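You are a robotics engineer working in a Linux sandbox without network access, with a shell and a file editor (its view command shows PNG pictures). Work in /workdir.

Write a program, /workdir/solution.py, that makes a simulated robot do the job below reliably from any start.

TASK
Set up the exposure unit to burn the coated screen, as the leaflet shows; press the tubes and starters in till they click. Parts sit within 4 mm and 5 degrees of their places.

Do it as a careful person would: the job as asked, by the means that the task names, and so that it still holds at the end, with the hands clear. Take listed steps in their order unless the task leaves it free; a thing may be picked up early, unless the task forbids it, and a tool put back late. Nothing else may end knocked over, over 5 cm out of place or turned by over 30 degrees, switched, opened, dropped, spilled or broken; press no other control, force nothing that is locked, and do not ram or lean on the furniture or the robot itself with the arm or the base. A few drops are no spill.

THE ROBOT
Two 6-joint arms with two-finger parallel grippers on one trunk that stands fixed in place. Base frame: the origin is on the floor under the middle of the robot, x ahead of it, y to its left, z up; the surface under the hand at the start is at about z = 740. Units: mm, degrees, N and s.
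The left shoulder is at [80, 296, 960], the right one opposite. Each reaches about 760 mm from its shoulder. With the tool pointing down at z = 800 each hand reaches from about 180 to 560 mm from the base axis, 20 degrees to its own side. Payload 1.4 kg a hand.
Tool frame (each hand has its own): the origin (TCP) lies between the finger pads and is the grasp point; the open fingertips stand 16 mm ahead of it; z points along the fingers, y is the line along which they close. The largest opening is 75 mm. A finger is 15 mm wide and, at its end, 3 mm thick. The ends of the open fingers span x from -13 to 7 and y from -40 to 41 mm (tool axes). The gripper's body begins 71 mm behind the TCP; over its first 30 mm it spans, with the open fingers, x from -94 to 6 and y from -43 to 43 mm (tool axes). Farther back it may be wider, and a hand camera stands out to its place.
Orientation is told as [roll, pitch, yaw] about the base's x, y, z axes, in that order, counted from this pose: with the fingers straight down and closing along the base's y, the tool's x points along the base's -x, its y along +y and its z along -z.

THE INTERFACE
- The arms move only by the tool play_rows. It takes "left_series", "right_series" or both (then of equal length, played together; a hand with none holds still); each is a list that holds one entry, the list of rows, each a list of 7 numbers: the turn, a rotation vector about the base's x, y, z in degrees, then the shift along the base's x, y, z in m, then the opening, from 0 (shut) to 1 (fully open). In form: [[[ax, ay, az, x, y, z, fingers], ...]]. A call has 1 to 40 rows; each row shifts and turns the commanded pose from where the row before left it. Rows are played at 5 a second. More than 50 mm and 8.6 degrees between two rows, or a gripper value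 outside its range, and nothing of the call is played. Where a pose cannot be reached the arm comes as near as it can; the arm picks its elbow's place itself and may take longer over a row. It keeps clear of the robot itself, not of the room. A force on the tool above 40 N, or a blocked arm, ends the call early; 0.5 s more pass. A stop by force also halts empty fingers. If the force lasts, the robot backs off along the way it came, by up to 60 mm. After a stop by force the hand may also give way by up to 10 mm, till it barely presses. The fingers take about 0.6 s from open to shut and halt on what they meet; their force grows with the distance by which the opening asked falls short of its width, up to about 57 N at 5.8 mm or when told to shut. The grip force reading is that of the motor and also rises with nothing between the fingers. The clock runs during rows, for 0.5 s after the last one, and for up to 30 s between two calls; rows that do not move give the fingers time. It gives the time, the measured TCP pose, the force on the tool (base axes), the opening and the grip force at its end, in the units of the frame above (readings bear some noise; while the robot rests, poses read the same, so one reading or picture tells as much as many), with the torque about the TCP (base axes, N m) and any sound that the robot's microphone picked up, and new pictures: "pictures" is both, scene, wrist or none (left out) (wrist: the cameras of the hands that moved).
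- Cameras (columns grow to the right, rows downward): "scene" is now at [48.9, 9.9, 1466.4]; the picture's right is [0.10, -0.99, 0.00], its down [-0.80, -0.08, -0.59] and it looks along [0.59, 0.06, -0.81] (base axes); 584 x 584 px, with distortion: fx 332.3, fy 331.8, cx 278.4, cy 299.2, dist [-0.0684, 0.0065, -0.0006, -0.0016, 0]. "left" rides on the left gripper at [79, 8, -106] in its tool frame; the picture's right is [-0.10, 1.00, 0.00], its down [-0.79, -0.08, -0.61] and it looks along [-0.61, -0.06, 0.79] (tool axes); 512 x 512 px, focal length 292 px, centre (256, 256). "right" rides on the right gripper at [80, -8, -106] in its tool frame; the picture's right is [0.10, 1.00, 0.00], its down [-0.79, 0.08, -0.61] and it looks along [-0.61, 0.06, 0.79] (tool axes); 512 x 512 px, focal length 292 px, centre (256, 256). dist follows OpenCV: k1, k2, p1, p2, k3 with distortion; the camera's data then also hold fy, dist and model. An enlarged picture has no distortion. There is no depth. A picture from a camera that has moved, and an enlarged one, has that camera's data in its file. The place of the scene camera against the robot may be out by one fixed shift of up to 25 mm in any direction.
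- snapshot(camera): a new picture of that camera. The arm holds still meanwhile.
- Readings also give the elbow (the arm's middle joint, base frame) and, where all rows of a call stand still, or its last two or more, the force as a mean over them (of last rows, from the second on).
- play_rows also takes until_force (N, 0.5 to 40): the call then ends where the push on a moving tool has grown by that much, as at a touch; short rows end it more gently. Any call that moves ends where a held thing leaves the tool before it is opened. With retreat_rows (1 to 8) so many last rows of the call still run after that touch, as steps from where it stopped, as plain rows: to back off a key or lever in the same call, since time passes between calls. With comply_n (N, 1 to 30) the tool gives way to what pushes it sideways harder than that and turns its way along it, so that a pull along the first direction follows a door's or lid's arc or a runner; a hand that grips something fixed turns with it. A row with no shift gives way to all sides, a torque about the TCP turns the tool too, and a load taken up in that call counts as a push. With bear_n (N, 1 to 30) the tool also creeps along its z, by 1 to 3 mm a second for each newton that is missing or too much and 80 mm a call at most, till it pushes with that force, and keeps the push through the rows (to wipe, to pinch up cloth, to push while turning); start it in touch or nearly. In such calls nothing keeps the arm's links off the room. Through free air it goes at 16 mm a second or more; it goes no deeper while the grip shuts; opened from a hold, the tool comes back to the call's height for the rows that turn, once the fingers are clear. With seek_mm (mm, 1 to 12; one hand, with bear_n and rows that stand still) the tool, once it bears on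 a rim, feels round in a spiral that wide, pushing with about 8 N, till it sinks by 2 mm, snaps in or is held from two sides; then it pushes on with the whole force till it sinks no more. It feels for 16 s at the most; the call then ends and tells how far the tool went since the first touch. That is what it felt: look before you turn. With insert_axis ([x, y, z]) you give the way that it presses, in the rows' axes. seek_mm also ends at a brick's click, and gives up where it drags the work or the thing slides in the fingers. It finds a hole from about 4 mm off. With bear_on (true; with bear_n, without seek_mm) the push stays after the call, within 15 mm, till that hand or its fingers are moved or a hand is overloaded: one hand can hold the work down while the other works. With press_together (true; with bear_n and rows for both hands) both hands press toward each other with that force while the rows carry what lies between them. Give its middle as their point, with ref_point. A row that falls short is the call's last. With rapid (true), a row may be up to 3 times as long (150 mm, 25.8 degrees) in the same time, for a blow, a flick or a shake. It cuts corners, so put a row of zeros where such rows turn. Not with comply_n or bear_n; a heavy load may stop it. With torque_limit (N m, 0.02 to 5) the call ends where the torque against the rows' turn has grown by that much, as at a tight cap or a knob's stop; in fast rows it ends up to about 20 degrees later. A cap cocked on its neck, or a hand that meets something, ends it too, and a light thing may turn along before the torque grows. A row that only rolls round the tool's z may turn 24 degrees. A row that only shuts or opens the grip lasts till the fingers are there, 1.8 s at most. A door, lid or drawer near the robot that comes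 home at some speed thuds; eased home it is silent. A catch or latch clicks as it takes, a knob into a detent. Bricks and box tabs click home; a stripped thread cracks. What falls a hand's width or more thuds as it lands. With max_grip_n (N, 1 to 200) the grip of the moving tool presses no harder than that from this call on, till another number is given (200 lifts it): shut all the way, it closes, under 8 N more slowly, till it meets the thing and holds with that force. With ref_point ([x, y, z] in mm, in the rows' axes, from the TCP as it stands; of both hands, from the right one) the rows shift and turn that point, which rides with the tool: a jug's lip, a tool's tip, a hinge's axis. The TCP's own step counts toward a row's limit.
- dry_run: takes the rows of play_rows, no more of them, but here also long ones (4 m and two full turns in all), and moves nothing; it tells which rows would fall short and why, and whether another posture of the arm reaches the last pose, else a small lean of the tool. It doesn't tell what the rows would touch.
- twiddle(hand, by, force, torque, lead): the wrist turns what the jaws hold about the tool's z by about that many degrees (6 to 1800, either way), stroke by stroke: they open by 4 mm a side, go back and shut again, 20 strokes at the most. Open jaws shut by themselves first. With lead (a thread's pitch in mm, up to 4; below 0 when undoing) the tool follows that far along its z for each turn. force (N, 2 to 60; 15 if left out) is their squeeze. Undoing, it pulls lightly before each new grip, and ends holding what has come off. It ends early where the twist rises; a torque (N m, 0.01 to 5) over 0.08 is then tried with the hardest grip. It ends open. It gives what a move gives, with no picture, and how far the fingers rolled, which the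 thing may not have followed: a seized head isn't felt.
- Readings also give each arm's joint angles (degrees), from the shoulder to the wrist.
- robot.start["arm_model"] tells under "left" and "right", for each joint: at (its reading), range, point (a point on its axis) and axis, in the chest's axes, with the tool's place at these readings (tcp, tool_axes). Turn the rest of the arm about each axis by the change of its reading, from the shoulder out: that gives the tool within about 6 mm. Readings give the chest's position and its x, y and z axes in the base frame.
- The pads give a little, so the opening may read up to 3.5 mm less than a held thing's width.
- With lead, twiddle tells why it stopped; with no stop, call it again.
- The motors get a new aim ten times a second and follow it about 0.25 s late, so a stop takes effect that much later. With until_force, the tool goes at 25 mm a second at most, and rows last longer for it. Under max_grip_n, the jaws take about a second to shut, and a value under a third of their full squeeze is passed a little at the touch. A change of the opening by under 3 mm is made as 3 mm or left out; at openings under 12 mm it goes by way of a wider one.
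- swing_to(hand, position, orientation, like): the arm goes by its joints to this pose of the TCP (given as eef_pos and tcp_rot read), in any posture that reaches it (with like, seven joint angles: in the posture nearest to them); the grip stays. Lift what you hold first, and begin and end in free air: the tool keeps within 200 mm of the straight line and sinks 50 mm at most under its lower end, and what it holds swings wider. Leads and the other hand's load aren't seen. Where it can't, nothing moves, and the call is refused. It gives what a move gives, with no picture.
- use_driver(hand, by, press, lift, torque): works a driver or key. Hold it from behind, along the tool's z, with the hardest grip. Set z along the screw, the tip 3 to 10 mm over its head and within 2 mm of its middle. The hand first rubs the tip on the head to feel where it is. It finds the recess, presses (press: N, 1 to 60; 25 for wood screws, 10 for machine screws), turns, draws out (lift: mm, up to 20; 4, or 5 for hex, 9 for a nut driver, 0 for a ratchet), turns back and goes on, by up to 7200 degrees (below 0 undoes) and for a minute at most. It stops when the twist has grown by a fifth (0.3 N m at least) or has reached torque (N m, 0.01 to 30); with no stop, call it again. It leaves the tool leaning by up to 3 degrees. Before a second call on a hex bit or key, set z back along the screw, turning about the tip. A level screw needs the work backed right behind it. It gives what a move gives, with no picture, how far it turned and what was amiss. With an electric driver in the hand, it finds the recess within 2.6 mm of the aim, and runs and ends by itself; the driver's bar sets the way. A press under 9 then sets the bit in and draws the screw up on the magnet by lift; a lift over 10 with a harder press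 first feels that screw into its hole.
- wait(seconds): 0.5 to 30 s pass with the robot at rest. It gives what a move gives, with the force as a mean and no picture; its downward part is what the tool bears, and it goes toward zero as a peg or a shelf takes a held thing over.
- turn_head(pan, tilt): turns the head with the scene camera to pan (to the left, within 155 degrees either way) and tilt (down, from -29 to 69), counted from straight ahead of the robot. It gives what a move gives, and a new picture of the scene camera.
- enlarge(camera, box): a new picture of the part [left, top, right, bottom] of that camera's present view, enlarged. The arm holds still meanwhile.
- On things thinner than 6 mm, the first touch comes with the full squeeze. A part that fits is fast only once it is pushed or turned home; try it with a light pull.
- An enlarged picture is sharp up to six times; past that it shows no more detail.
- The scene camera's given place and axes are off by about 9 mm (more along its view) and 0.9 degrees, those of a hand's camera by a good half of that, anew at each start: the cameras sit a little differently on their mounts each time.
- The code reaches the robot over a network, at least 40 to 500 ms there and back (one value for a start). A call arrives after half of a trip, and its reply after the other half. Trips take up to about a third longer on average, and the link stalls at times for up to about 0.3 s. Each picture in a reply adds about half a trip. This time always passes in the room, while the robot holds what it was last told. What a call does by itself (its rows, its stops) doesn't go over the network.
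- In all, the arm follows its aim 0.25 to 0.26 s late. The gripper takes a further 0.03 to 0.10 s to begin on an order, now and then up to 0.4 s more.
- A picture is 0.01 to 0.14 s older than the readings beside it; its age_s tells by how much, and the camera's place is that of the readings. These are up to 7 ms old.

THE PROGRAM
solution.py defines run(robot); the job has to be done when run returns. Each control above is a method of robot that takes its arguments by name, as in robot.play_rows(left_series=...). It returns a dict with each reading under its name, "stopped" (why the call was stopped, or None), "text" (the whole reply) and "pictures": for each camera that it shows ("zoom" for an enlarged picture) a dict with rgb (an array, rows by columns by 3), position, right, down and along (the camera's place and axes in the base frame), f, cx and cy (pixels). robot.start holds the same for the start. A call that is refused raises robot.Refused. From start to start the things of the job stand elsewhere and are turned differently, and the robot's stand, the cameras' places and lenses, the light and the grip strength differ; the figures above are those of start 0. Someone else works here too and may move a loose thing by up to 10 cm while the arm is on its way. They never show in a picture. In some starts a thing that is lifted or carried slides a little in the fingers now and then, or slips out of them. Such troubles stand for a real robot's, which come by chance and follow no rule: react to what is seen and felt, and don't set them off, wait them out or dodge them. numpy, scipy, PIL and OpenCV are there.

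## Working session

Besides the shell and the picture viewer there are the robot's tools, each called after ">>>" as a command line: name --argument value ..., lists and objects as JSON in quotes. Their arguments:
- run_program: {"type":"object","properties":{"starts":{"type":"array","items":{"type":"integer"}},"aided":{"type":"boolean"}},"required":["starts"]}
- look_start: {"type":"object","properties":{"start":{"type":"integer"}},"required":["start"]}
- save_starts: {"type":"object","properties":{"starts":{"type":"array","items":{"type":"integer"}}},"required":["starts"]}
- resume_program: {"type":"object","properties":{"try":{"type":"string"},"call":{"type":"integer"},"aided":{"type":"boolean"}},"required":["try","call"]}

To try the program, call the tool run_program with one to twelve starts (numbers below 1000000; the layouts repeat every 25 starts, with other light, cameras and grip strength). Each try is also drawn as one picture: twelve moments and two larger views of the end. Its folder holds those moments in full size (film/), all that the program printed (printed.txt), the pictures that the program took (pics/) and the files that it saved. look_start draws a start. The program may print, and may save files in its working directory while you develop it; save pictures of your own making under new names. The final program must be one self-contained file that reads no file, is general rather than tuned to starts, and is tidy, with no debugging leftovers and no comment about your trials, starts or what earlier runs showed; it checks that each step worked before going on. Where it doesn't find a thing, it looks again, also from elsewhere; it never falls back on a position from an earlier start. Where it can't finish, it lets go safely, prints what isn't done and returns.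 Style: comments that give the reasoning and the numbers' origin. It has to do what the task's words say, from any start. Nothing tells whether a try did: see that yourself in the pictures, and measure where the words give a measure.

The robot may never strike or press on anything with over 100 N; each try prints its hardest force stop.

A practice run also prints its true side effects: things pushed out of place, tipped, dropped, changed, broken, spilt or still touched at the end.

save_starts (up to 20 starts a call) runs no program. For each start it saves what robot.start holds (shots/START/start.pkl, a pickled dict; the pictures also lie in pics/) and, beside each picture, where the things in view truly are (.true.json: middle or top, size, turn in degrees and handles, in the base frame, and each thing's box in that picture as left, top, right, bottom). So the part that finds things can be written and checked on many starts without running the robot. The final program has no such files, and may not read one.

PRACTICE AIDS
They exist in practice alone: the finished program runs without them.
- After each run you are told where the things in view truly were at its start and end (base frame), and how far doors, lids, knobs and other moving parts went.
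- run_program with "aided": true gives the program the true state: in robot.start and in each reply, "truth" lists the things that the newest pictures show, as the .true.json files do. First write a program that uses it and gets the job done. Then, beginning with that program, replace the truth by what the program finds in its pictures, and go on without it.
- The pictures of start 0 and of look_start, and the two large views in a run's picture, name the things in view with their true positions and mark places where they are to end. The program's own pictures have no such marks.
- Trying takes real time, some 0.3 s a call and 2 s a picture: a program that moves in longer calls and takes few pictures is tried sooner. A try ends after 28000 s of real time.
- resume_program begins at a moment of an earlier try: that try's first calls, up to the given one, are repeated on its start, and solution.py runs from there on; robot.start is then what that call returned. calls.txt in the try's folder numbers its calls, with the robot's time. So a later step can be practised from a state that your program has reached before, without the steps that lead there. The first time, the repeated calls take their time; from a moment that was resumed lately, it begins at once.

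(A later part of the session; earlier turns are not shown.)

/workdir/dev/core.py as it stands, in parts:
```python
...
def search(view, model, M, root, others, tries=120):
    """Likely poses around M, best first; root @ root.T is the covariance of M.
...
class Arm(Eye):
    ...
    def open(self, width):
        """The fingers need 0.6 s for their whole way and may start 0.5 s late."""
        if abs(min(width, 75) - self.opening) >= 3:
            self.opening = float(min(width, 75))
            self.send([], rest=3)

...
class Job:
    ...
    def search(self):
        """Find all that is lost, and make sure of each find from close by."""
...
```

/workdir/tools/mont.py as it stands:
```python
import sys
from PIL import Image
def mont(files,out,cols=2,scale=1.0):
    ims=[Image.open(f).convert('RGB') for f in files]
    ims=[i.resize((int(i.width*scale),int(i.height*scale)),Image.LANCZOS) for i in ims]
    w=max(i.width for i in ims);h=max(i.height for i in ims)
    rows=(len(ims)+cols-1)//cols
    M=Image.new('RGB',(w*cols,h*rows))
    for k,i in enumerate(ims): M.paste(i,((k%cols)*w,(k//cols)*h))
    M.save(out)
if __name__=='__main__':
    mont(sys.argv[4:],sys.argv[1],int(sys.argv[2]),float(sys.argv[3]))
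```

View /workdir/runs/062_start65/film.png

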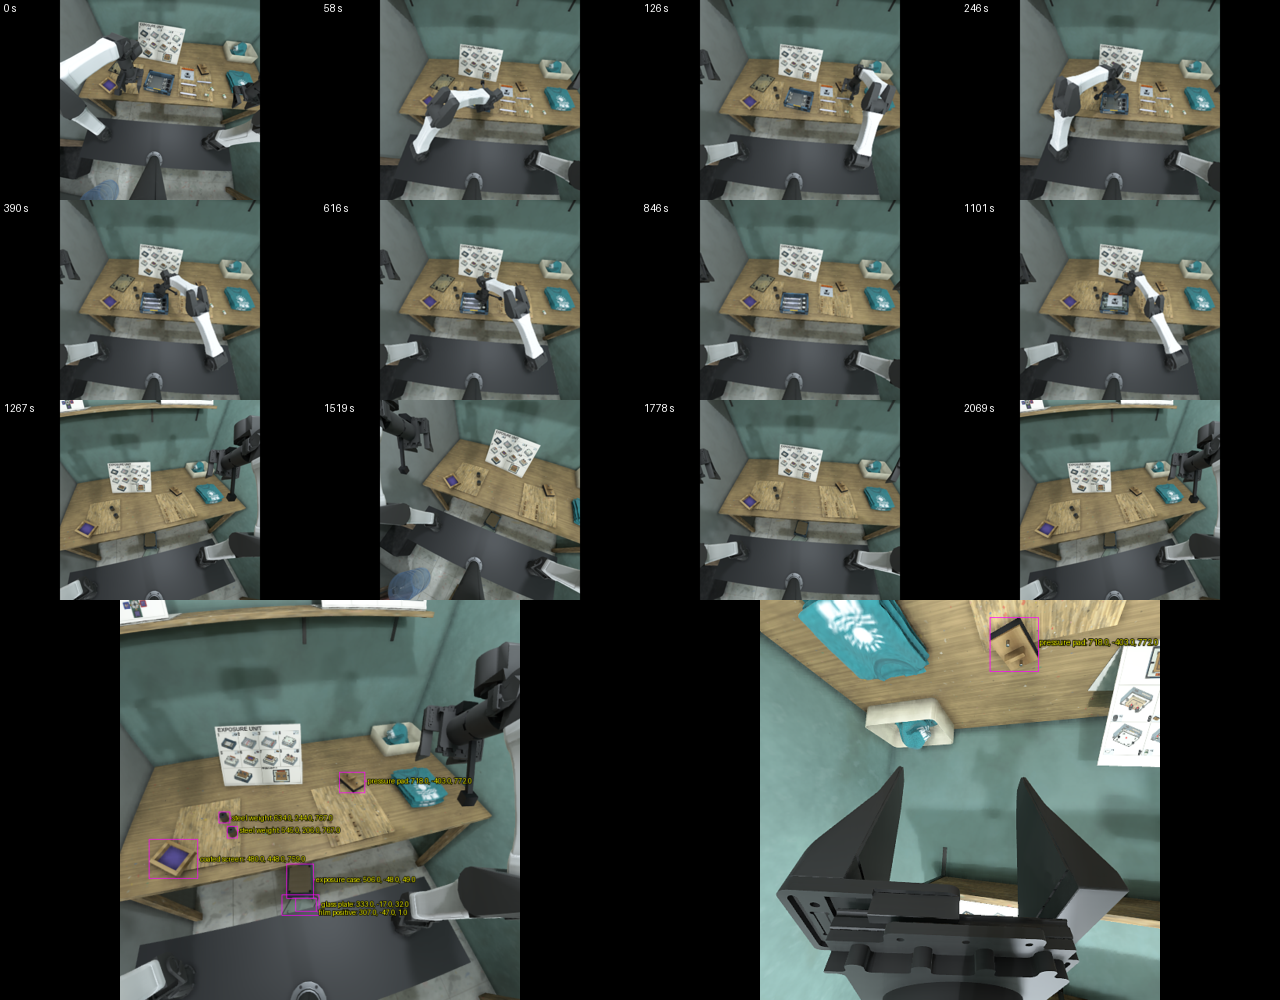

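```bash
cd /workdir && sed -n 1262,1345p runs/062_start65/log.txt | sed 's/  */ /g' | cut -c1-420
```

```text
 r c582 t1101 at [555.3 19.6 828.5] lag [-15.9 -8.2 -34.3] [-0. -1.6 9.9 -3.3 -0.9 -0.1] sp0 F [-2. -1. 6.] w 13.5
 miss [ 0.7 -2.5 1.4 -0.4 -0.9 0.1]
>> let_go . c582 17:01:55
 r c583 t1103 at [551.7 18.7 823.9] lag [-12.3 -7.3 -29.7] [ 0.1 -2.1 9.9 -4. -1.5 -0.1] sp0 F [1. 1. 4.] w 23.5
 r c584 t1104 at [547.9 15.9 822.1] lag [-43.5 -20.4 -58.7] [ 0.4 -0.5 12. 1.9 -3.6 0.1] sp0 F [2. 1. 6.] w 24.0
 miss [ 8.7 -1.5 25.8 -2.1 -4.3 0.5]
 r c585 t1106 at [548.9 11.8 824. ] lag [-43.4 -23.1 -31.8] [-0. -3.2 11.6 5.1 -3.3 0.8] sp0 F [ 3. 4. -0.] w 24.3
 miss [ 9.3 -4.7 52.9 -1.9 -4.3 0.7]
<< let_go None
<< lower None
 look102 right case True sc [0.5] n 570 innov [ 0.2 -2.6 -1.2 -0.5 0.8 -0.1] moved [ 0.1 -0.2 -0. -0. 0. 0. ]
 look102 right glass True sc [0.65] n 543 innov [-0.5 -1. -0.1 -0.1 0.4 -0.5] moved [-0.2 -0.4 0. -0. 0.1 -0.2]
 look102 right film True sc [0.84] n 343 innov [-1.1 -1.1 0.1 -0.2 0.5 -0.3] moved [-0.9 -0.9 0.1 -0.2 0.5 -0.3]
 displacement 1.5
<< carry True
<< advance True
CHECKPOINT 586
>> advance 0 c586 17:02:05
>> overviews c586 17:02:05
<< overviews .
>> carry Leg(left 1.7 last=True lean 10) glass c586 17:02:06
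>> grip Leg(left 1.7 last=True lean 10) c586 17:02:06
 l c587 t1108 at [ 298.4 383.7 1201.3] lag [-1.8 2.6 1.3] [ 1.5 0.4 -0.9 0.8 -1.6 -1.2] sp67 F [0. 0. 1.] w 25.9
 r c588 t1110 at [532.6 -9. 845.1] lag [-271.6 -375.1 301.2] [-39.4 -89.4 48.7 10.6 -32.7 111.5] sp7 F [11. 4. -1.] w 24.6 right hand out of reach, approached as far as the arm can: row 4 (row 4: joint 4 at its end (1 is at the shoulder); short by 13.0 mm and 1.0 degrees)
!! grip Blocked('the right arm fell short') 
!! carry Blocked('the right arm fell short') 
!! advance Blocked('the right arm fell short') 
>> empty_hand c588 17:02:12
 l c589 t1112 at [ 297.4 383.6 1199.9] lag [-1.2 3.2 1.4] [ 1.6 0.5 -0.9 0.6 -1.6 -1.1] sp67 F [ 0. 0. -1.] w 25.9
>> let_go . c589 17:02:15
 l c590 t1113 at [ 287.7 381.3 1217.9] lag [0.2 2.7 0.2] [ 1.4 0.6 -0.7 0.4 -1.5 -1.1] sp51 F [-1. -1. -3.] w 25.9
 miss [ 2.4 -0.1 0.4 0. -0.3 -0.2]
 l c591 t1114 at [ 301.1 386.3 1266.4] lag [-0.1 2.6 -0.7] [ 1.4 0.4 -0.4 0.3 -1.4 -0.6] sp25 F [ 0. 1. -5.] w 25.9
 miss [-22.3 -8.9 -20. -2.7 6.9 0.2]
<< let_go None
<< empty_hand None
>> inspect case c591 17:02:18
 l c592 t1116 at [ 300.9 386.8 1266.5] lag [ 0.1 2.1 -0.8] [ 1.2 0.5 -0.6 0.5 -1.4 -0.6] sp25 F [ 0. -0. 0.] w 74.5
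 r c593 t1118 at [483.9 -44.3 835.2] lag [-222.9 -339.8 311.1] [-37.9 -81.9 32.6 7.4 -30.3 108.5] sp24 F [14. 4. 1.] w 23.0 right hand out of reach, approached as far as the arm can: row 2 (row 2: joint 4 at its end (1 is at the shoulder); short by 8.0 mm and 2.0 degrees)
!! inspect Blocked('the right arm fell short') 
>> inspect screen c593 17:02:22
 r c594 t1119 at [472.9 -49.7 834. ] lag [-211.9 -334.4 312.3] [-37.9 -76.1 21.4 14.4 -29.8 108.2] sp42 F [12. 8. -1.] w 22.7 right hand out of reach, approached as far as the arm can: row 2 (row 2: joint 4 at its end (1 is at the shoulder); short by 21.0 mm and 4.0 degrees)
!! inspect Blocked('the right arm fell short') 
>> advance 3 c594 17:02:26
>> overviews c594 17:02:26
<< overviews .
>> carry Leg(left 2.3 last=True lean 10) glass c594 17:02:26
>> grip Leg(left 2.3 last=True lean 10) c594 17:02:26
 l c595 t1121 at [ 300.9 386.7 1266.5] lag [ 0.1 2.2 -0.8] [ 1.3 0.5 -0.6 0.5 -1.4 -0.6] sp25 F [0. 0. 0.] w 26.2
 r c596 t1122 at [440.8 -67.7 829.4] lag [-179.8 -316.4 316.9] [-37.4 -68.6 6.7 20.2 -27.9 106.5] sp72 F [16. 7. 5.] w 22.4 right hand out of reach, approached as far as the arm can: row 3 (row 3: joint 4 at its end (1 is at the shoulder); short by 24.0 mm and 4.0 degrees)
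!! grip Blocked('the right arm fell short') 
!! carry Blocked('the right arm fell short') 
!! advance Blocked('the right arm fell short') 
>> empty_hand c596 17:02:33
 l c597 t1124 at [ 300.9 386.7 1266.5] lag [-0.1 2.6 -0.7] [ 1.4 0.4 -0.4 0.3 -1.4 -0.6] sp25 F [ 0. -1. 0.] w 26.2
>> let_go . c597 17:02:37
 l c598 t1126 at [ 316.1 393.9 1311.2] lag [ 0.4 1.3 -0.4] [ 0.8 -0.2 0.6 -0.4 -1. -0.3] sp8 F [-2. -2. -7.] w 26.2
 miss [-24. -10.3 -26.4 -2.9 7.9 -0. ]
 l c599 t1127 at [ 355.6 407.4 1300.5] lag [ 0.6 2.6 -0.9] [ 0.9 0.5 -0.6 0.3 -1. -0.2] sp4 F [-2. 2. -6.] w 26.2
 miss [-75.8 -28.1 11.3 -2.3 6.1 0.1]
<< let_go None
<< empty_hand None
>> inspect case c599 17:02:42
 l c600 t1129 at [ 356.5 407.9 1299.8] lag [-0.3 2.1 -0.2] [ 0.9 0.8 -1.4 0.8 -1. -0.1] sp5 F [-1. -0. -1.] w 74.5
 r c601 t1130 at [ 285.3 -177.3 852.1] lag [ -24.3 -206.8 294.2] [-34. -59.3 -13.4 -2.3 -10.6 95.3] sp124 F [ 4. 2. -1.] w 23.5 right hand out of reach, approached as far as the arm can: row 4 (row 4: joint 4 at its end (1 is at the shoulder); short by 13.0 mm and 2.0 degrees) heard: thud, thud, thud
!! inspect Blocked('the right arm fell short') 
>> inspect screen c601 17:02:49
 r c602 t1136 at [ 258.2 -382.8 1145.6] lag [ 2.8 -1.3 0.7] [-0.3 0.4 -0.4 -0.3 0.5 0.7] sp89 F [-1. 2. -5.] w 23.5 heard: thud
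 r c603 t1137 at [ 258.3 -382.7 1145.6] lag [ 2.7 -1.4 0.7] [-0.3 0.4 -0.4 -0.3 0.5 0.6] sp89 F [-0. 1. -0.] w 23.5
 r c604 t1138 at [ 296.3 -386.5 1192.2] lag [-35.3 2.4 -45.9] [ 0.1 -3.8 10.9 3. -3.3 0.8] sp63 F [-2. 1. -4.] w 23.5
 l c605 t1142 at [479.5 455.2 867. ] lag [-1.1 0.3 -3.8] [-0.1 0.5 0. 0. 0.4 -0.2] sp74 F [-0. 0. 0.] w 74.5
 look103 left screen True sc [0.72, 0.72] n 619 innov [-0.5 -0.1 -0.2 0.3 0.2 0.1] moved [-0.2 -0.1 -0.1 0.1 0.1 0. ]
<< inspect None
>> review c606 17:03:05
 l c607 t1147 at [491.7 73.8 891.5] lag [-0.3 2.1 3.5] [ 0.4 -0.9 0.7 -0.4 -0.6 0. ] sp95 F [ 4. -2. -0.] w 74.5
 look104 left film False sc [0.04, 0.04] n 521 innov [-0.6 0.1 -0.7 0.2 0.3 -0.3] moved [0. 0. 0. 0. 0. 0.]
 r c609 t1150 at [ 296.6 -387.7 1193. ] lag [-35.6 3.6 -46.7] [ 0.3 -3.8 10.9 3.2 -3.2 0.9] sp62 F [0. 0. 0.] w 74.5
 l c610 t1154 at [ 300.7 384. 1203.3] lag [-1.8 3. 0.9] [ 1.5 0.4 -0.8 0.7 -1.4 -0.7] sp64 F [1. 1. 2.] w 74.5
 r c611 t1159 at [484.2 -32.2 918.3] lag [-36.3 4.8 -49.8] [ 4.8 4.6 1.2 3.9 -6.5 -1.9] sp78 F [-8. -4. -2.] w 74.5
 look105 right film False sc [0.06, 0.06] n 510 innov [ 2.1 -0.5 0.2 0.1 -0.2 -0.7] moved [0. 0. 0. 0. 0. 0.]
 r c613 t1164 at [ 344.4 -386. 1216.4] lag [-38.4 1.3 -46. ] [-0. -4. 10.8 4.1 -2.9 0.1] sp42 F [3. 1. 4.] w 74.5
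 l c614 t1168 at [451.4 89.1 922.1] lag [-1.8 0.4 -2.1] [ 0.1 0.3 -0.2 0.6 -0.5 -0.2] sp128 F [ 0. -0. 0.] w 74.5
 look106 left glass False sc [0.04, 0.04] n 897 innov [-0.1 0.1 -0.1 -0.1 -0.1 -0.4] moved [0. 0. 0. 0. 0. 0.]
 l c616 t1174 at [ 302.8 382.1 1200.4] lag [-2.1 4.7 1.5] [ 2.1 0.2 -0.6 0.4 -1.6 -0.8] sp62 F [ 0. -1. -0.] w 74.5
```

```bash
cd /workdir && sed -n 1159,1262p runs/062_start65/log.txt | sed 's/  */ /g' | cut -c1-200 | grep -v displacement | sed -n 50,110p; python tools/mont.py v/a.png 3 0.9 runs/062_start65/ov/100.jpg runs/062_start65/ov/101.jpg runs/062_start65/ov/102.jpg
```

```text
>> carry Leg(right 11.1 last=True lean 30) glass c558 17:01:02
>> grip Leg(right 11.1 last=True lean 30) c558 17:01:02
 r c559 t1059 at [ 409.8 -378.8 820.7] lag [-1.3 1.5 -7.7] [ 0.3 1.4 -0.1 -0.4 0. -0.2] sp182 F [-1. -1. 1.] w 23.5
 look97 right film True sc [0.89] n 490 innov [ 1.6 -2.4 1. -0.1 -0.4 0.2] moved [ 0.5 -0.9 0.3 -0. -0.2 0.1]
 r c561 t1061 at [ 409. -385.6 791.3] lag [-1.8 -0.7 -8.8] [-0. 1.9 -0.5 -0.2 -0.2 -0.4] sp184 F [0. 0. 2.] w 23.5
 miss [ 0.1 -1.9 -1.1 -0.2 0.2 -0.4]
 look98 right film True sc [0.88] n 557 innov [-1. -2. 0.2 0.1 0.1 -0.2] moved [-0.2 -0.4 -0. -0.1 0.1 -0. ]
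 r c563 t1063 at [ 408.4 -392.9 780.6] lag [-2.2 0.3 -8.8] [ 0.2 2. -0.6 -0.1 -0.3 -0.7] sp185 F [0. 1. 2.] w 23.5
 miss [-0. 1.3 0.1 -0.2 -0. -0.1]
 r c564 t1064 at [ 407.1 -393.2 771.9] lag [-1.2 0. -6.9] [ 0.1 1.5 -0.4 -0.3 -0.2 -0.7] sp184 F [-1. -1. 1.] w 23.5
 miss [ 1.1 -0.2 1.9 0.1 -0.5 -0.1]
 r c565 t1065 at [ 410. -394.8 770.1] lag [-3. 0.1 -8. ] [ 0.1 1.6 -0.3 -0.2 -0.2 -0.6] sp185 F [3. 1. 0.] w 23.5
 miss [-1.7 0.2 -1.1 0. 0.4 0.1]
 r c566 t1066 at [ 409. -394.5 769.2] lag [-3.8 0. -8.2] [ 0.1 1.7 -0.3 0. -0.2 -0.5] sp186 F [0. 0. 1.] w 23.5
 miss [-0.7 -0.1 -0.2 0. 0.3 0.1]
 r c567 t1069 at [ 408.8 -394.5 769.2] lag [-3.6 0. -8.2] [ 0.1 1.6 -0.3 -0. -0.1 -0.5] sp186 F [-0. 0. 1.] w 13.5
<< grip True
>> lift c567 17:01:14
 r c568 t1070 at [ 404.7 -394.6 785.4] lag [ 0.8 0.1 -2.2] [ 0.1 0.8 -0.6 0.2 -0.2 -0.4] sp186 F [ 0. 0. -1.] w 13.5
 miss [ 4. 0.3 5.8 0. -1. 0. ]
 r c569 t1071 at [ 409.2 -394.9 802.6] lag [ 0.4 0.7 -3.5] [ 0.2 0.8 -0.2 -0.4 -0.2 -0.5] sp182 F [-4. -1. -1.] w 13.5
 miss [-0.5 0.8 -1.3 0. -0.2 0.1]
 look99 right film True sc [0.84] n 468 innov [ 0.6 1. 0.3 0. -0.2 0.1] moved [ 0.6 0.9 0.3 0. -0.2 0.1]
<< lift None
>> lower glass c570 17:01:17
 r c571 t1081 at [556.1 17.2 868.7] lag [-2.8 1.7 -8.1] [ 0.1 -2.3 6.9 -5.2 0.6 -0.3] sp6 F [-4. -2. -1.] w 13.5
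 look100 right case True sc [0.51] n 624 innov [-0.3 2. 0.9 0.1 0.1 0. ] moved [ 0. 0.2 0. 0. -0. 0. ]
 look100 right glass True sc [0.67] n 698 innov [ 0.1 -0.2 0.7 0.1 -0. 0.5] moved [-0. -0.1 0. 0. -0. 0.4]
 look100 right film True sc [0.93] n 394 innov [ 0.2 0.8 0. 0.1 0.1 -0.1] moved [ 0.1 0.4 0. 0. 0. -0. ]
 r c573 t1083 at [551.3 17.3 850.7] lag [-2.6 3.7 0. ] [ 0.3 -2.3 5.2 -4.3 0.5 -0.4] sp13 F [14. 4. -2.] w 13.5
 miss [ 2.1 2.6 8.1 0.2 -0.8 0.1]
 look101 right case True sc [0.51] n 601 innov [-0.7 0.5 0.3 -0.1 -0.1 -0. ] moved [-0. 0. 0. 0. 0. -0.]
 look101 right glass True sc [0.71] n 701 innov [ 0. -0. 0.5 0.1 -0. 0.1] moved [-0. 0. 0. 0. -0. 0.]
 look101 right film True sc [0.92] n 381 innov [-0.3 1.7 -0.6 0.1 -0. 0. ] moved [-0.3 1.7 -0.6 0.1 0. 0. ]
 r c575 t1085 at [552.9 19.3 857.4] lag [-2.2 3. -1.4] [ 0.3 -1.9 4.4 -3.8 0.2 -0.2] sp13 F [ 6. 2. -0.] w 13.5
 miss [ 0.3 -0.9 -1.5 -0.4 0.1 0. ]
 r c576 t1086 at [553.7 20. 853.9] lag [-2.8 1.5 -8.5] [ 0.2 -1.5 5.1 -4.3 0.2 -0.3] sp13 F [-6. -2. -1.] w 13.5
 miss [-0.5 -1.6 -7.1 -0.2 0.5 -0.2]
>> feel . c576 17:01:33
 r c577 t1089 at [553.1 16.8 852.1] lag [-1.7 -0.4 -8.6] [ 0. -1.1 4.1 -3.3 -0.1 -0.1] sp10 F [-6. -2. -1.] w 13.5
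 r c578 t1092 at [549.7 19.3 846.1] lag [-2.7 -0.1 -4.4] [ 0.2 -1.7 4.3 -3.3 -0.2 -0.6] sp18 F [-4. -2. 0.] w 13.5
 r c579 t1094 at [555.6 18.6 845.1] lag [-0.3 -3.3 -9.3] [-0.2 -2.3 6.7 -4.7 -0.3 -0.2] sp4 F [-11. -3. 0.] w 13.5
 r c580 t1097 at [551.3 19.9 840.2] lag [-6. -0.4 -5.4] [ 0.4 -1.8 4.6 -2.7 -0.6 -1.4] sp23 F [ 8. 2. -0.] w 13.5
 r c581 t1099 at [556. 17.2 830.9] lag [-1.4 -6.8 -9.1] [-0.5 -4.4 10.9 -7. -0.4 1.3] sp2 F [-10. -0. -0.] w 13.5
<< feel None
>> press . c581 17:01:52
<< press True
 home film True [ 3.2 1. 1.1 -1.3 -1.9 1.7]
 r c582 t1101 at [555.3 19.6 828.5] lag [-15.9 -8.2 -34.3] [-0. -1.6 9.9 -3.3 -0.9 -0.1] sp0 F [-2. -1. 6.] w 13.5
```

View /workdir/v/a.png

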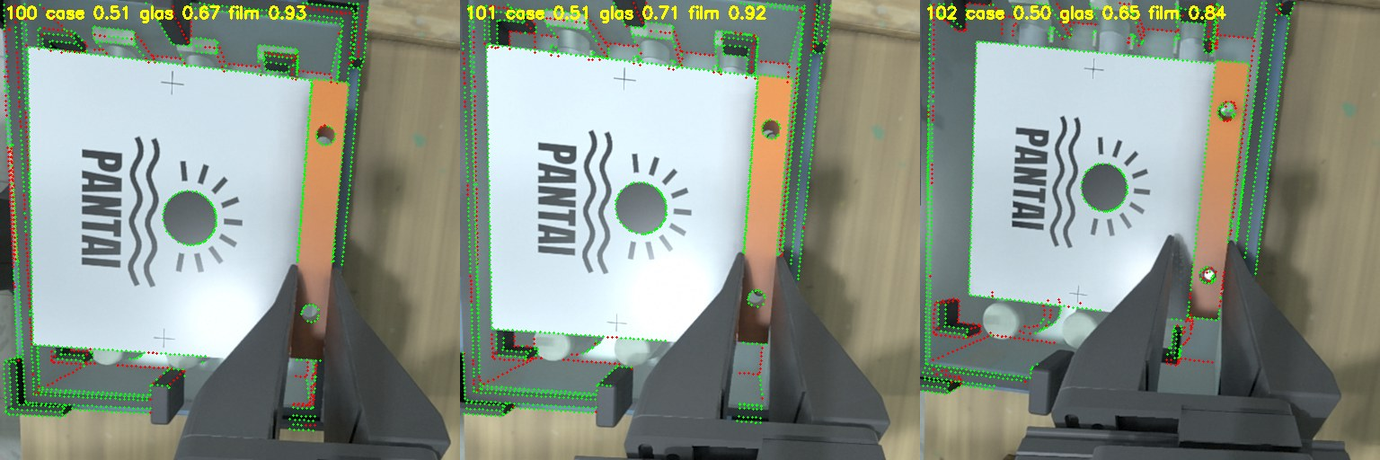

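```bash
cd /workdir && grep -E "^ +r c" runs/062_start65/log.txt | sed 's/  */ /g' | awk '{print}' | cut -c1-330 | grep -n -E "stop|Stop|reach|blocked" | head -20; python - <<'E'
import re,numpy as np
L=[l for l in open('/workdir/runs/062_start65/log.txt') if re.match(r' +r c',l)]
o=[]
for l in L:
    m=re.search(r'c(\d+) t\d+ at \[([^\]]*)\] lag \[([^\]]*)\] \[([^\]]*)\] sp(-?\d+)',l);p=np.array(m[2].split(),float)
    if p[2]>1150: o.append((int(m[1]),np.array(m[3].split(),float).round().tolist()))
print(o[:40])
E
```

```text
285: r c426 t829 at [532.8 -33.5 786.6] lag [-104.8 -68.1 -122.4] [ 0.1 12.6 5.4 9.4 -5.1 0.2] sp35 F [-2. -0. 3.] w 19.7 heard: snap stopped in row 1 (right hand): the arm was blocked; the commanded pose is now the measured one
351: r c588 t1110 at [532.6 -9. 845.1] lag [-271.6 -375.1 301.2] [-39.4 -89.4 48.7 10.6 -32.7 111.5] sp7 F [11. 4. -1.] w 24.6 right hand out of reach, approached as far as the arm can: row 4 (row 4: joint 4 at its end (1 is at the shoulder); short by 13.0 mm and 1.0 degrees)
352: r c593 t1118 at [483.9 -44.3 835.2] lag [-222.9 -339.8 311.1] [-37.9 -81.9 32.6 7.4 -30.3 108.5] sp24 F [14. 4. 1.] w 23.0 right hand out of reach, approached as far as the arm can: row 2 (row 2: joint 4 at its end (1 is at the shoulder); short by 8.0 mm and 2.0 degrees)
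353: r c594 t1119 at [472.9 -49.7 834. ] lag [-211.9 -334.4 312.3] [-37.9 -76.1 21.4 14.4 -29.8 108.2] sp42 F [12. 8. -1.] w 22.7 right hand out of reach, approached as far as the arm can: row 2 (row 2: joint 4 at its end (1 is at the shoulder); short by 21.0 mm and 4.0 degrees)
354: r c596 t1122 at [440.8 -67.7 829.4] lag [-179.8 -316.4 316.9] [-37.4 -68.6 6.7 20.2 -27.9 106.5] sp72 F [16. 7. 5.] w 22.4 right hand out of reach, approached as far as the arm can: row 3 (row 3: joint 4 at its end (1 is at the shoulder); short by 24.0 mm and 4.0 degrees)
355: r c601 t1130 at [ 285.3 -177.3 852.1] lag [ -24.3 -206.8 294.2] [-34. -59.3 -13.4 -2.3 -10.6 95.3] sp124 F [ 4. 2. -1.] w 23.5 right hand out of reach, approached as far as the arm can: row 4 (row 4: joint 4 at its end (1 is at the shoulder); short by 13.0 mm and 2.0 degrees) heard: thud, thud, thud
[(4, [-1.0, 1.0, 0.0]), (36, [-2.0, -0.0, 1.0]), (63, [1.0, 1.0, 1.0]), (92, [1.0, 0.0, -1.0]), (326, [-0.0, 2.0, -0.0]), (329, [1.0, 1.0, 0.0]), (335, [-0.0, 1.0, -0.0]), (435, [-4.0, -1.0, -8.0]), (515, [-2.0, -0.0, -6.0]), (604, [-35.0, 2.0, -46.0]), (609, [-36.0, 4.0, -47.0]), (613, [-38.0, 1.0, -46.0]), (619, [-38.0, 3.0, -47.0]), (659, [-37.0, 3.0, -47.0]), (665, [-35.0, 2.0, -46.0]), (673, [-37.0, 2.0, -45.0]), (679, [-38.0, 2.0, -47.0]), (722, [-38.0, 5.0, -47.0]), (728, [-36.0, 3.0, -48.0]), (736, [-36.0, 3.0, -47.0]), (742, [-37.0, 4.0, -46.0]), (785, [-37.0, 4.0, -46.0]), (791, [-37.0, 3.0, -48.0]), (799, [-36.0, 1.0, -46.0]), (805, [-37.0, 2.0, -46.0])]
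```

```bash
cd /workdir && wc -l src/*.py && cat src/00_head.py src/10_geometry.py
```

```text
     8 src/00_head.py
   125 src/10_geometry.py
    97 src/20_model.py
   130 src/30_shapes.py
    85 src/35_kinds.py
   224 src/40_vision.py
   112 src/50_finding.py
   281 src/60_robot.py
   240 src/70_world.py
   314 src/80_planning.py
   338 src/90_job.py
  1954 total
"""Sets up the exposure unit: three tubes, three starters, glass, film, screen, pad and two weights.

Everything is found by laying the edges of solid models on the cameras' pictures. The same fits
keep correcting the arms' and cameras' errors, so that the hands can close in to about a millimetre.
Each part is gripped, looked at in the hand, lowered into its guides and checked: tubes and starters
by their click, all others by a look. After any trouble the hand is emptied, what is missing is
searched for again, and the step is tried anew.
"""
import contextlib
import copy
import functools
import itertools

import cv2
import numpy as np
from numpy.lib.stride_tricks import sliding_window_view
from scipy.linalg import block_diag
from scipy.spatial import ConvexHull
from scipy.spatial.transform import Rotation

# ------------------------------------------------------------------------------------------------
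# Geometry. Poses are 4 x 4 matrices (or stacks of them); units are mm and degrees.
# ------------------------------------------------------------------------------------------------

X, Y, Z = np.eye(3)
LEVEL_STEP = np.array([1, 1, 0, 0, 0, 1])  # the part of a step that keeps a thing on the table
inv = np.linalg.inv
norm = np.linalg.norm


def unit(v):
    return v / norm(v, axis=-1, keepdims=True)


def rot(vector):
    """The rotation matrix of a rotation vector."""
    flat = Rotation.from_rotvec(np.radians(vector).reshape(-1, 3))
    return flat.as_matrix().reshape(np.shape(vector)[:-1] + (3, 3))


def pose(R=np.eye(3), p=(0, 0, 0)):
    T = np.zeros(np.broadcast_shapes(np.shape(R)[:-2], np.shape(p)[:-1]) + (4, 4))
    T[..., :3, :3], T[..., :3, 3], T[..., 3, 3] = R, p, 1
    return T


def shift(x=0, y=0, z=0):
    return pose(p=(x, y, z))


def turn(axis, degrees):
    return pose(rot(np.multiply.outer(degrees, axis)))


def apply(T, points):
    return np.asarray(points, float) @ T[..., :3, :3].swapaxes(-1, -2) + T[..., None, :3, 3]


def nudge(T, step):
    """T shifted by step[:3] and turned about its own origin by step[3:], both in the outer axes."""
    return pose(rot(step[..., 3:]) @ T[..., :3, :3], T[..., :3, 3] + step[..., :3])


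def gap(A, B):
    """The step that nudges B into A."""
    R = A[..., :3, :3] @ B[..., :3, :3].swapaxes(-1, -2)
    angle = Rotation.from_matrix(R.reshape(-1, 3, 3)).as_rotvec(degrees=True).reshape(R.shape[:-1])
    return np.concatenate([A[..., :3, 3] - B[..., :3, 3], angle], -1)


def stride(step):
    """The length of a step as the robot limits its rows, to which 8.6 degrees are as much as 50 mm."""
    return max(norm(step[:3]), norm(step[3:]) * 50 / 8.6)


def heading(v):
    return np.degrees(np.arctan2(v[..., 1], v[..., 0]))


def angle_between(a, b):
    return np.degrees(np.arccos(np.clip((unit(a) * unit(b)).sum(-1), -1, 1)))


def spread(*sigma):
    """A covariance matrix from standard deviations."""
    return np.diag(np.square(np.hstack(sigma), dtype=float))


def turned(cov, R):
    """The covariance of a step, told in other axes."""
    both = np.kron(np.eye(2), R)
    return both @ cov @ both.T


# ------------------------------------------------------------------------------------------------
# The arms' kinematics, with the lengths and ranges of the robot's arm model. The six angles are
# the turn of the shoulder, the pitch of upper arm, forearm and wrist, the hand's sideways lean
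# and its roll; side is 1 for the left arm and -1 for the right.
# ------------------------------------------------------------------------------------------------

DOWN = turn(Y, 180)  # the tool at roll, pitch and yaw 0
UPPER_ARM, FOREARM, WRIST, HAND = 264., np.array([245., 0, 60]), 74., np.array([-44., 0, -166.3])
# The elbow is straight at -76 degrees. Near there it may flip, and friction reads as a huge force.
LOWEST, HIGHEST = np.array([[-148, -88, -63, -178, -88, -118], [148, 118, 75, -2, 88, 118]])


def shoulder(side):
    return np.array([60., 300 * side, 960])


def forward(side, angles):
    """The pose of the TCP."""
    a = np.moveaxis(np.asarray(angles, float), -1, 0)
    return (shift(*shoulder(side)) @ turn(Z, a[0]) @ shift(x=20) @ turn(Y, a[1]) @ shift(z=UPPER_ARM)
            @ turn(Y, a[2]) @ shift(*FOREARM) @ turn(Y, a[3]) @ shift(z=-WRIST) @ turn(X, a[4])
            @ turn(Z, a[5]) @ shift(*HAND) @ DOWN)


def inverse(side, T):
    """The angles for a pose of the TCP, elbow up, and how many mm of reach are left to spare."""
    R = T[..., :3, :3] @ DOWN[:3, :3]
    w = T[..., :3, 3] - R @ HAND - shoulder(side)
    yaw = np.arctan2(w[..., 1], w[..., 0])
    c, s = np.cos(yaw)[..., None], np.sin(yaw)[..., None]
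    out, across = c * R[..., 0, :] + s * R[..., 1, :], c * R[..., 1, :] - s * R[..., 0, :]
    pitch = np.arctan2(out[..., 2], R[..., 2, 2])
    lean, roll = -np.arcsin(np.clip(across[..., 2], -1, 1)), np.arctan2(across[..., 0], across[..., 1])
    x = np.hypot(w[..., 0], w[..., 1]) - 20 + WRIST * np.sin(pitch)
    z = w[..., 2] + WRIST * np.cos(pitch)
    a, b, d = UPPER_ARM, norm(FOREARM), np.hypot(x, z)
    upper = np.arctan2(x, z) - np.arccos(np.clip((a * a + d * d - b * b) / (2 * a * d), -1, 1))
    elbow = np.arccos(np.clip((d * d - a * a - b * b) / (2 * a * b), -1, 1)) - np.arctan2(FOREARM[0], FOREARM[2])
    return np.degrees(np.stack([yaw, upper, elbow, pitch - upper - elbow, lean, roll], -1)), a + b - d
```

```bash
cd /workdir && cat src/60_robot.py
```

```text
# ------------------------------------------------------------------------------------------------
# The robot. Its readings and its cameras' places are off by millimetres and degrees, so one Kalman
# filter holds these errors together with the poses of all things, and every picture corrects both.
# ------------------------------------------------------------------------------------------------

class Belief:
    def __init__(self):
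        self.x, self.P = np.zeros(0), np.zeros((0, 0))

    def add(self, cov):
        """New unknowns; gives their slots in the state."""
        self.x, self.P = np.r_[self.x, np.zeros(len(cov))], block_diag(self.P, cov)
        return np.arange(len(self.x) - len(cov), len(self.x))

    def fade(self, slots, keep, cov):
        """Keep that share of some unknowns and add fresh doubt to them."""
        self.x[slots] *= keep
        self.P[slots] *= keep
        self.P[:, slots] *= keep
        self.P[np.ix_(slots, slots)] += cov

    def expect(self, measure):
        """The pose that measure(state) should have, and its slopes along all unknowns."""
        poses = measure(self.x + .01 * np.eye(len(self.x) + 1, len(self.x), -1))
        return poses[0], gap(poses[1:], poses[0]).T / .01

    def surprise(self, slopes, noise, info, pull):
        """The square of how many standard deviations a measured pose would move what is expected."""
        cov = slopes @ self.P @ slopes.T + noise
        weights = np.linalg.solve(np.eye(6) + info @ cov, pull)
        return weights @ cov @ weights

    def learn(self, slopes, noise, info, pull):
        """Take in a measured pose that comes as normal equations, which may be singular."""
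        gain = self.P @ slopes.T @ inv(np.eye(6) + info @ (slopes @ self.P @ slopes.T + noise))
        self.x = self.x + gain @ pull
        self.P = self.P - gain @ info @ slopes @ self.P
        self.P = (self.P + self.P.T) / 2


class Thing:
    """Something that lies on the table, or rides on a carrier: an arm or another thing."""

    def __init__(self, belief, kind):
        self.belief, self.kind, self.model, self.slots = belief, kind, kind.model, belief.add(np.eye(6))
        self.carrier, self.base, self.lost, self.lifted, self.clicked = None, None, True, False, False
        self.tried = []  # the grips that have been tried since a move of it last went well

    def put(self, T, cov, carrier=None):
        frame = carrier.pose() if carrier else np.eye(4)
        self.carrier, self.base, self.lost = carrier, inv(frame) @ T, False
        self.belief.fade(self.slots, 0, np.zeros((6, 6)))
        self.doubt(cov)

    def known(self):
        return not self.lost and (not isinstance(self.carrier, Thing) or self.carrier.known())

    def imagined(self, T):
        """A stand-in that lies at T, for planning ahead."""
        twin = copy.copy(self)
        twin.carrier, twin.base = None, nudge(T, -self.belief.x[self.slots])
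        return twin

    def doubt(self, cov):
        cov = self.unspun(cov)
        self.belief.fade(self.slots, 1, turned(cov, self.carrier.pose()[:3, :3].T) if self.carrier else cov)

    def unspun(self, cov):
        """A covariance without the spin of a round thing, which no picture can tell."""
        axis = self.pose()[:3, 2] * self.kind.round
        keep = block_diag(np.eye(3), np.eye(3) - np.outer(axis, axis))
        return keep @ cov @ keep

    def freedom(self):
        """How it may have moved unnoticed: pushed over the table, slid in the fingers, or within its seat."""
        if self.carrier is None:
            return spread(10, 10, 3, 3, 3, 8) if self.kind in PARTS else spread(10, 10, 0, 0, 0, 4)
        return self.unspun(spread(4, 4, 4, 7, 7, 7)) if isinstance(self.carrier, Arm) else spread(1, 1, .1, .1, .1, .7)

    def pose(self, x=None):
        x = self.belief.x if x is None else x
        local = nudge(self.base, x[..., self.slots])
        return self.carrier.pose(x) @ local if self.carrier else local


class Eye:
    """A camera. correction(state) carries its given pose into its true one."""

    def __init__(self, robot, belief, name):
        self.robot, self.belief, self.name = robot, belief, name
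        self.lens = robot.start['pictures'][name]

    def camera(self, view=None):
        """Its true pose, or that of a view made of what it sees now."""
        return self.correction(self.belief.x) @ (view or self).given

    def picture(self, points, margin=0.):
        """A view that is enlarged, up to four times, on the points and so many mm around them."""
        lens, size = self.lens, len(self.lens['rgb'])
        seen = apply(inv(self.camera()), points)
        depth = np.maximum(seen[:, 2:], 30)
        flat = np.clip(seen[:, :2] / depth, -1.2, 1.2)
        k1, k2 = lens.get('dist', (0, 0))[:2]
        squared = (flat ** 2).sum(1, keepdims=True)
        pixels = (lens['cx'], lens['cy']) + lens['f'] * flat * (1 + k1 * squared + k2 * squared ** 2)
        low, high = (pixels - margin * lens['f'] / depth).min(0), (pixels + margin * lens['f'] / depth).max(0)
        low, high = np.clip([low, high], 0, size)
        least = max(size / 8, 56 * lens['f'] / depth.mean())  # no pixel finer than the models are true, 0.2 mm
        half = min(max((high - low).max() / 2, least), size / 2)
        if half > .45 * size:
            return View(self.robot.snapshot(camera=self.name)['pictures'][self.name])
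        middle = np.clip((low + high) / 2, half, size - half)
        box = np.r_[middle - half, middle + half].tolist()
        return View(self.robot.enlarge(camera=self.name, box=box)['pictures']['zoom'])


class Head(Eye):
    def __init__(self, robot, belief):
        super().__init__(robot, belief, 'scene')
        self.given = View(self.lens).given
        self.offset = belief.add(spread(12, 12, 12))  # the one fixed shift of up to 25 mm
        self.mount = belief.add(spread(5, 5, 8, .6, .6, .6))

    def correction(self, x):
        mount = nudge(np.eye(4), x[..., self.mount])
        return pose(p=x[..., self.offset]) @ self.given @ mount @ inv(self.given)

    def face(self, pan, tilt):
        view = View(self.robot.turn_head(pan=float(pan), tilt=float(tilt))['pictures']['scene'])
        self.given = view.given
        return view


class Arm(Eye):
    """An arm with its gripper and camera. It is told true poses, and works out what to command.

    The readings are off mainly by a fixed angle in each joint, the most in the wrist, in such a
    way that the TCP is about right in the middle of the arm's own half of the table. What that
    leaves unexplained is the play: about 1 mm and 0.3 degrees that change as the arm moves on.
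    """
    PLAY = spread(1.2, 1.2, 1.2, .35, .35, .35)
    STIFFNESS = np.array([80, 80, 80, 10, 10, 10])  # N m per radian: force readings over the joints' lag

    def __init__(self, robot, belief, name):
        super().__init__(robot, belief, name)
        self.side = 1 if name == 'left' else -1
        self.middle = inverse(self.side, shift(420, 250 * self.side, 800) @ DOWN)[0]
        self.parked = np.array([20. * self.side, -15, -20, -10, 0, 0])  # out of the scene camera's view and the other's way
        self.zeros = belief.add(spread(1, 1, 1.3, 2.7, 1.7, 2.4))
        self.offset = belief.add(spread(4, 4, 4))
        self.mount = belief.add(spread(3.5, 3.5, 5, .35, .35, .35))
        self.play = belief.add(self.PLAY)
        self.reading = self.command = self.read(robot.start)
        self.seat = inv(self.reading) @ View(self.lens).given  # of the camera on the tool
        self.lag = np.zeros(6)  # of the joints behind their command, in free air
        self.adrift = False  # whether the robot has changed the command, which is then known only roughly
        self.opening, self.held = 75., None
        self.note(robot.start)

    def read(self, reply):
        R = Rotation.from_euler('xyz', reply[self.name + '_tcp_rot'], degrees=True).as_matrix()
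        return pose(R @ DOWN[:3, :3], reply[self.name + '_eef_pos'])

    def note(self, reply):
        """Take over the readings of a reply; the play is new after some 150 mm or 40 degrees."""
        before, self.reading = self.reading, self.read(reply)
        step = gap(self.reading, before)
        keep = np.exp(-(1 + norm(step[:3])) / 150 - norm(step[3:]) / 40)
        self.belief.fade(self.play, keep, (1 - keep ** 2) * self.PLAY)
        self.angles, self.given = inverse(self.side, self.reading)[0], self.reading @ self.seat
        self.astray = np.abs(np.multiply(reply[self.name + '_joint angles'][:2], (-self.side, 1)) - self.angles[:2]).max() > 5
        self.width, self.force = reply[self.name + '_width'], np.array(reply[self.name + '_force'])
        if self.held and self.held.kind.clicks and 'snap' in reply['text'].partition('heard:')[2]:
            self.held.clicked = True

    def drift(self, x):
        """The shift that goes with the joints' errors."""
        erring = forward(self.side, self.middle + x[..., self.zeros])
        return x[..., self.offset] + x[..., self.play[:3]] + forward(self.side, self.middle)[:3, 3] - erring[..., :3, 3]

    def pose(self, x=None, angles=None):
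        """The tool's true pose, now or at other readings of the joints."""
        x = self.belief.x if x is None else x
        T = forward(self.side, (self.angles if angles is None else angles) + x[..., self.zeros])
        return nudge(T, np.concatenate([self.drift(x), x[..., self.play[3:]]], -1))

    def angles_for(self, T):
        """What the joints read when the tool truly is at T, and the reach to spare there."""
        x = self.belief.x
        angles, spare = inverse(self.side, nudge(T, -np.r_[self.drift(x), x[self.play[3:]]]))
        return angles - x[self.zeros], spare

    def correction(self, x):
        return self.pose(x) @ self.seat @ nudge(np.eye(4), x[..., self.mount]) @ inv(self.given)

    def send(self, commands, speed=45, rest=0, **options):
        """Move the command through these poses, so many mm a row, and stay for some rows."""
        rows = []
        for command in commands:
            step, self.command = gap(command, self.command), command
            count = int(stride(step) / speed) + 1
            rows += [np.r_[step[3:] / count, step[:3] / count / 1000, self.opening / 75].tolist()] * count
        rows += [[0.] * 6 + [self.opening / 75]] * rest
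        for i in range(0, len(rows), 40):
            reply = self.robot.play_rows(**{self.name + '_series': [rows[i:i + 40]]}, **options)
            self.note(reply)
            short = commands and 'out of reach' in reply['text']
            if reply['stopped'] or short:  # a stop sets the command to what is read just then, which a load shifts by 20 mm
                self.command, self.adrift = self.reading, True
            if self.held and self.width < 3:
                self.held.lost, self.held = True, None
                raise Trouble(f'something has slipped out of the {self.name} hand')
            if reply['stopped'] or short:
                raise Blocked(f'the {self.name} arm ' + ('was stopped' if reply['stopped'] else 'fell short'))

    def unwind(self):
        """Park by the joints. No rows lead back from a posture that is astray: elbow down, or reaching backward."""
        T = forward(self.side, self.parked)
        angles = Rotation.from_matrix(T[:3, :3] @ DOWN[:3, :3]).as_euler('xyz', degrees=True)
        self.note(self.robot.swing_to(hand=self.name, position=T[:3, 3].tolist(), orientation=angles.tolist(),
                                      like=[-20, -15, 0, 70, 80, 90, 0]))
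        self.command, self.adrift = T, False

    def aim(self, angles):
        """The command for these readings of the joints; it leads by what they lagged before."""
        return forward(self.side, np.clip(angles + self.lag, LOWEST + 1, HIGHEST - 1))

    def levers(self, angles, point=(0, 0, 0)):
        """How a point on the tool shifts with each joint, in m per radian."""
        places = apply(forward(self.side, angles + .01 * np.eye(7, 6, -1)), [point])[:, 0]
        return (places[1:] - places[0]) / np.radians(10)

    def follow(self, angles, speed=45, free=True):
        """Go through these readings of the joints. Where that ends in free air, the lag is measured anew."""
        self.send(list(self.aim(angles)), speed)
        if not free:
            return
        if np.abs(self.levers(self.angles) @ self.force).max() > 7:  # friction and the heaviest part read as 4.5 N m
            raise Blocked(f'the {self.name} arm is held up')
        if self.adrift:  # the arm itself shows best where its command is
            self.send([], rest=1)
            self.command, self.adrift = self.aim(self.angles), False
            self.send([self.aim(angles[-1])], speed)
        self.lag = inverse(self.side, self.command)[0] - self.angles

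    def move(self, T, speed=20, free=True):
        self.follow([self.angles_for(T)[0]], speed, free)

    def bearing(self, T, force, point=(0, 0, 0)):
        """The command to bear straight down at T: each soft joint is to go on by the angle that gives its torque."""
        angles = self.angles_for(T)[0]
        return self.aim(angles - np.degrees(self.levers(angles, point)[:, 2] * force / self.STIFFNESS))

    def push(self, T, force):
        """Bear down at T, in single rapid rows; this may end as Blocked.

        The command leads by 4 to 10 mm for each newton. The robot takes three rows without headway,
        or a lead of 120 mm, for a blocked arm; it then eases off, but has pressed for half a second.
        """
        lead = stride(gap(self.bearing(T, 20), self.bearing(T, 0))) / 20
        if force * lead > 105:
            self.send([self.bearing(T, 105 / lead)], 149, rapid=True)
        self.send([self.bearing(T, min(force, 245 / lead))], 149, rapid=True)

    def open(self, width):
        """The fingers need 0.6 s for their whole way and may start 0.5 s late."""
        if abs(min(width, 75) - self.opening) >= 3:
            self.opening = float(min(width, 75))
            self.send([], rest=3)

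    def shut(self, squeeze):
        self.opening = 0.
        self.send([], rest=6, max_grip_n=squeeze)


class Trouble(Exception):
    """A step has gone wrong in a way that a fresh look and another try may mend."""


class Blocked(Trouble):
    """An arm has met something that does not give way."""
```

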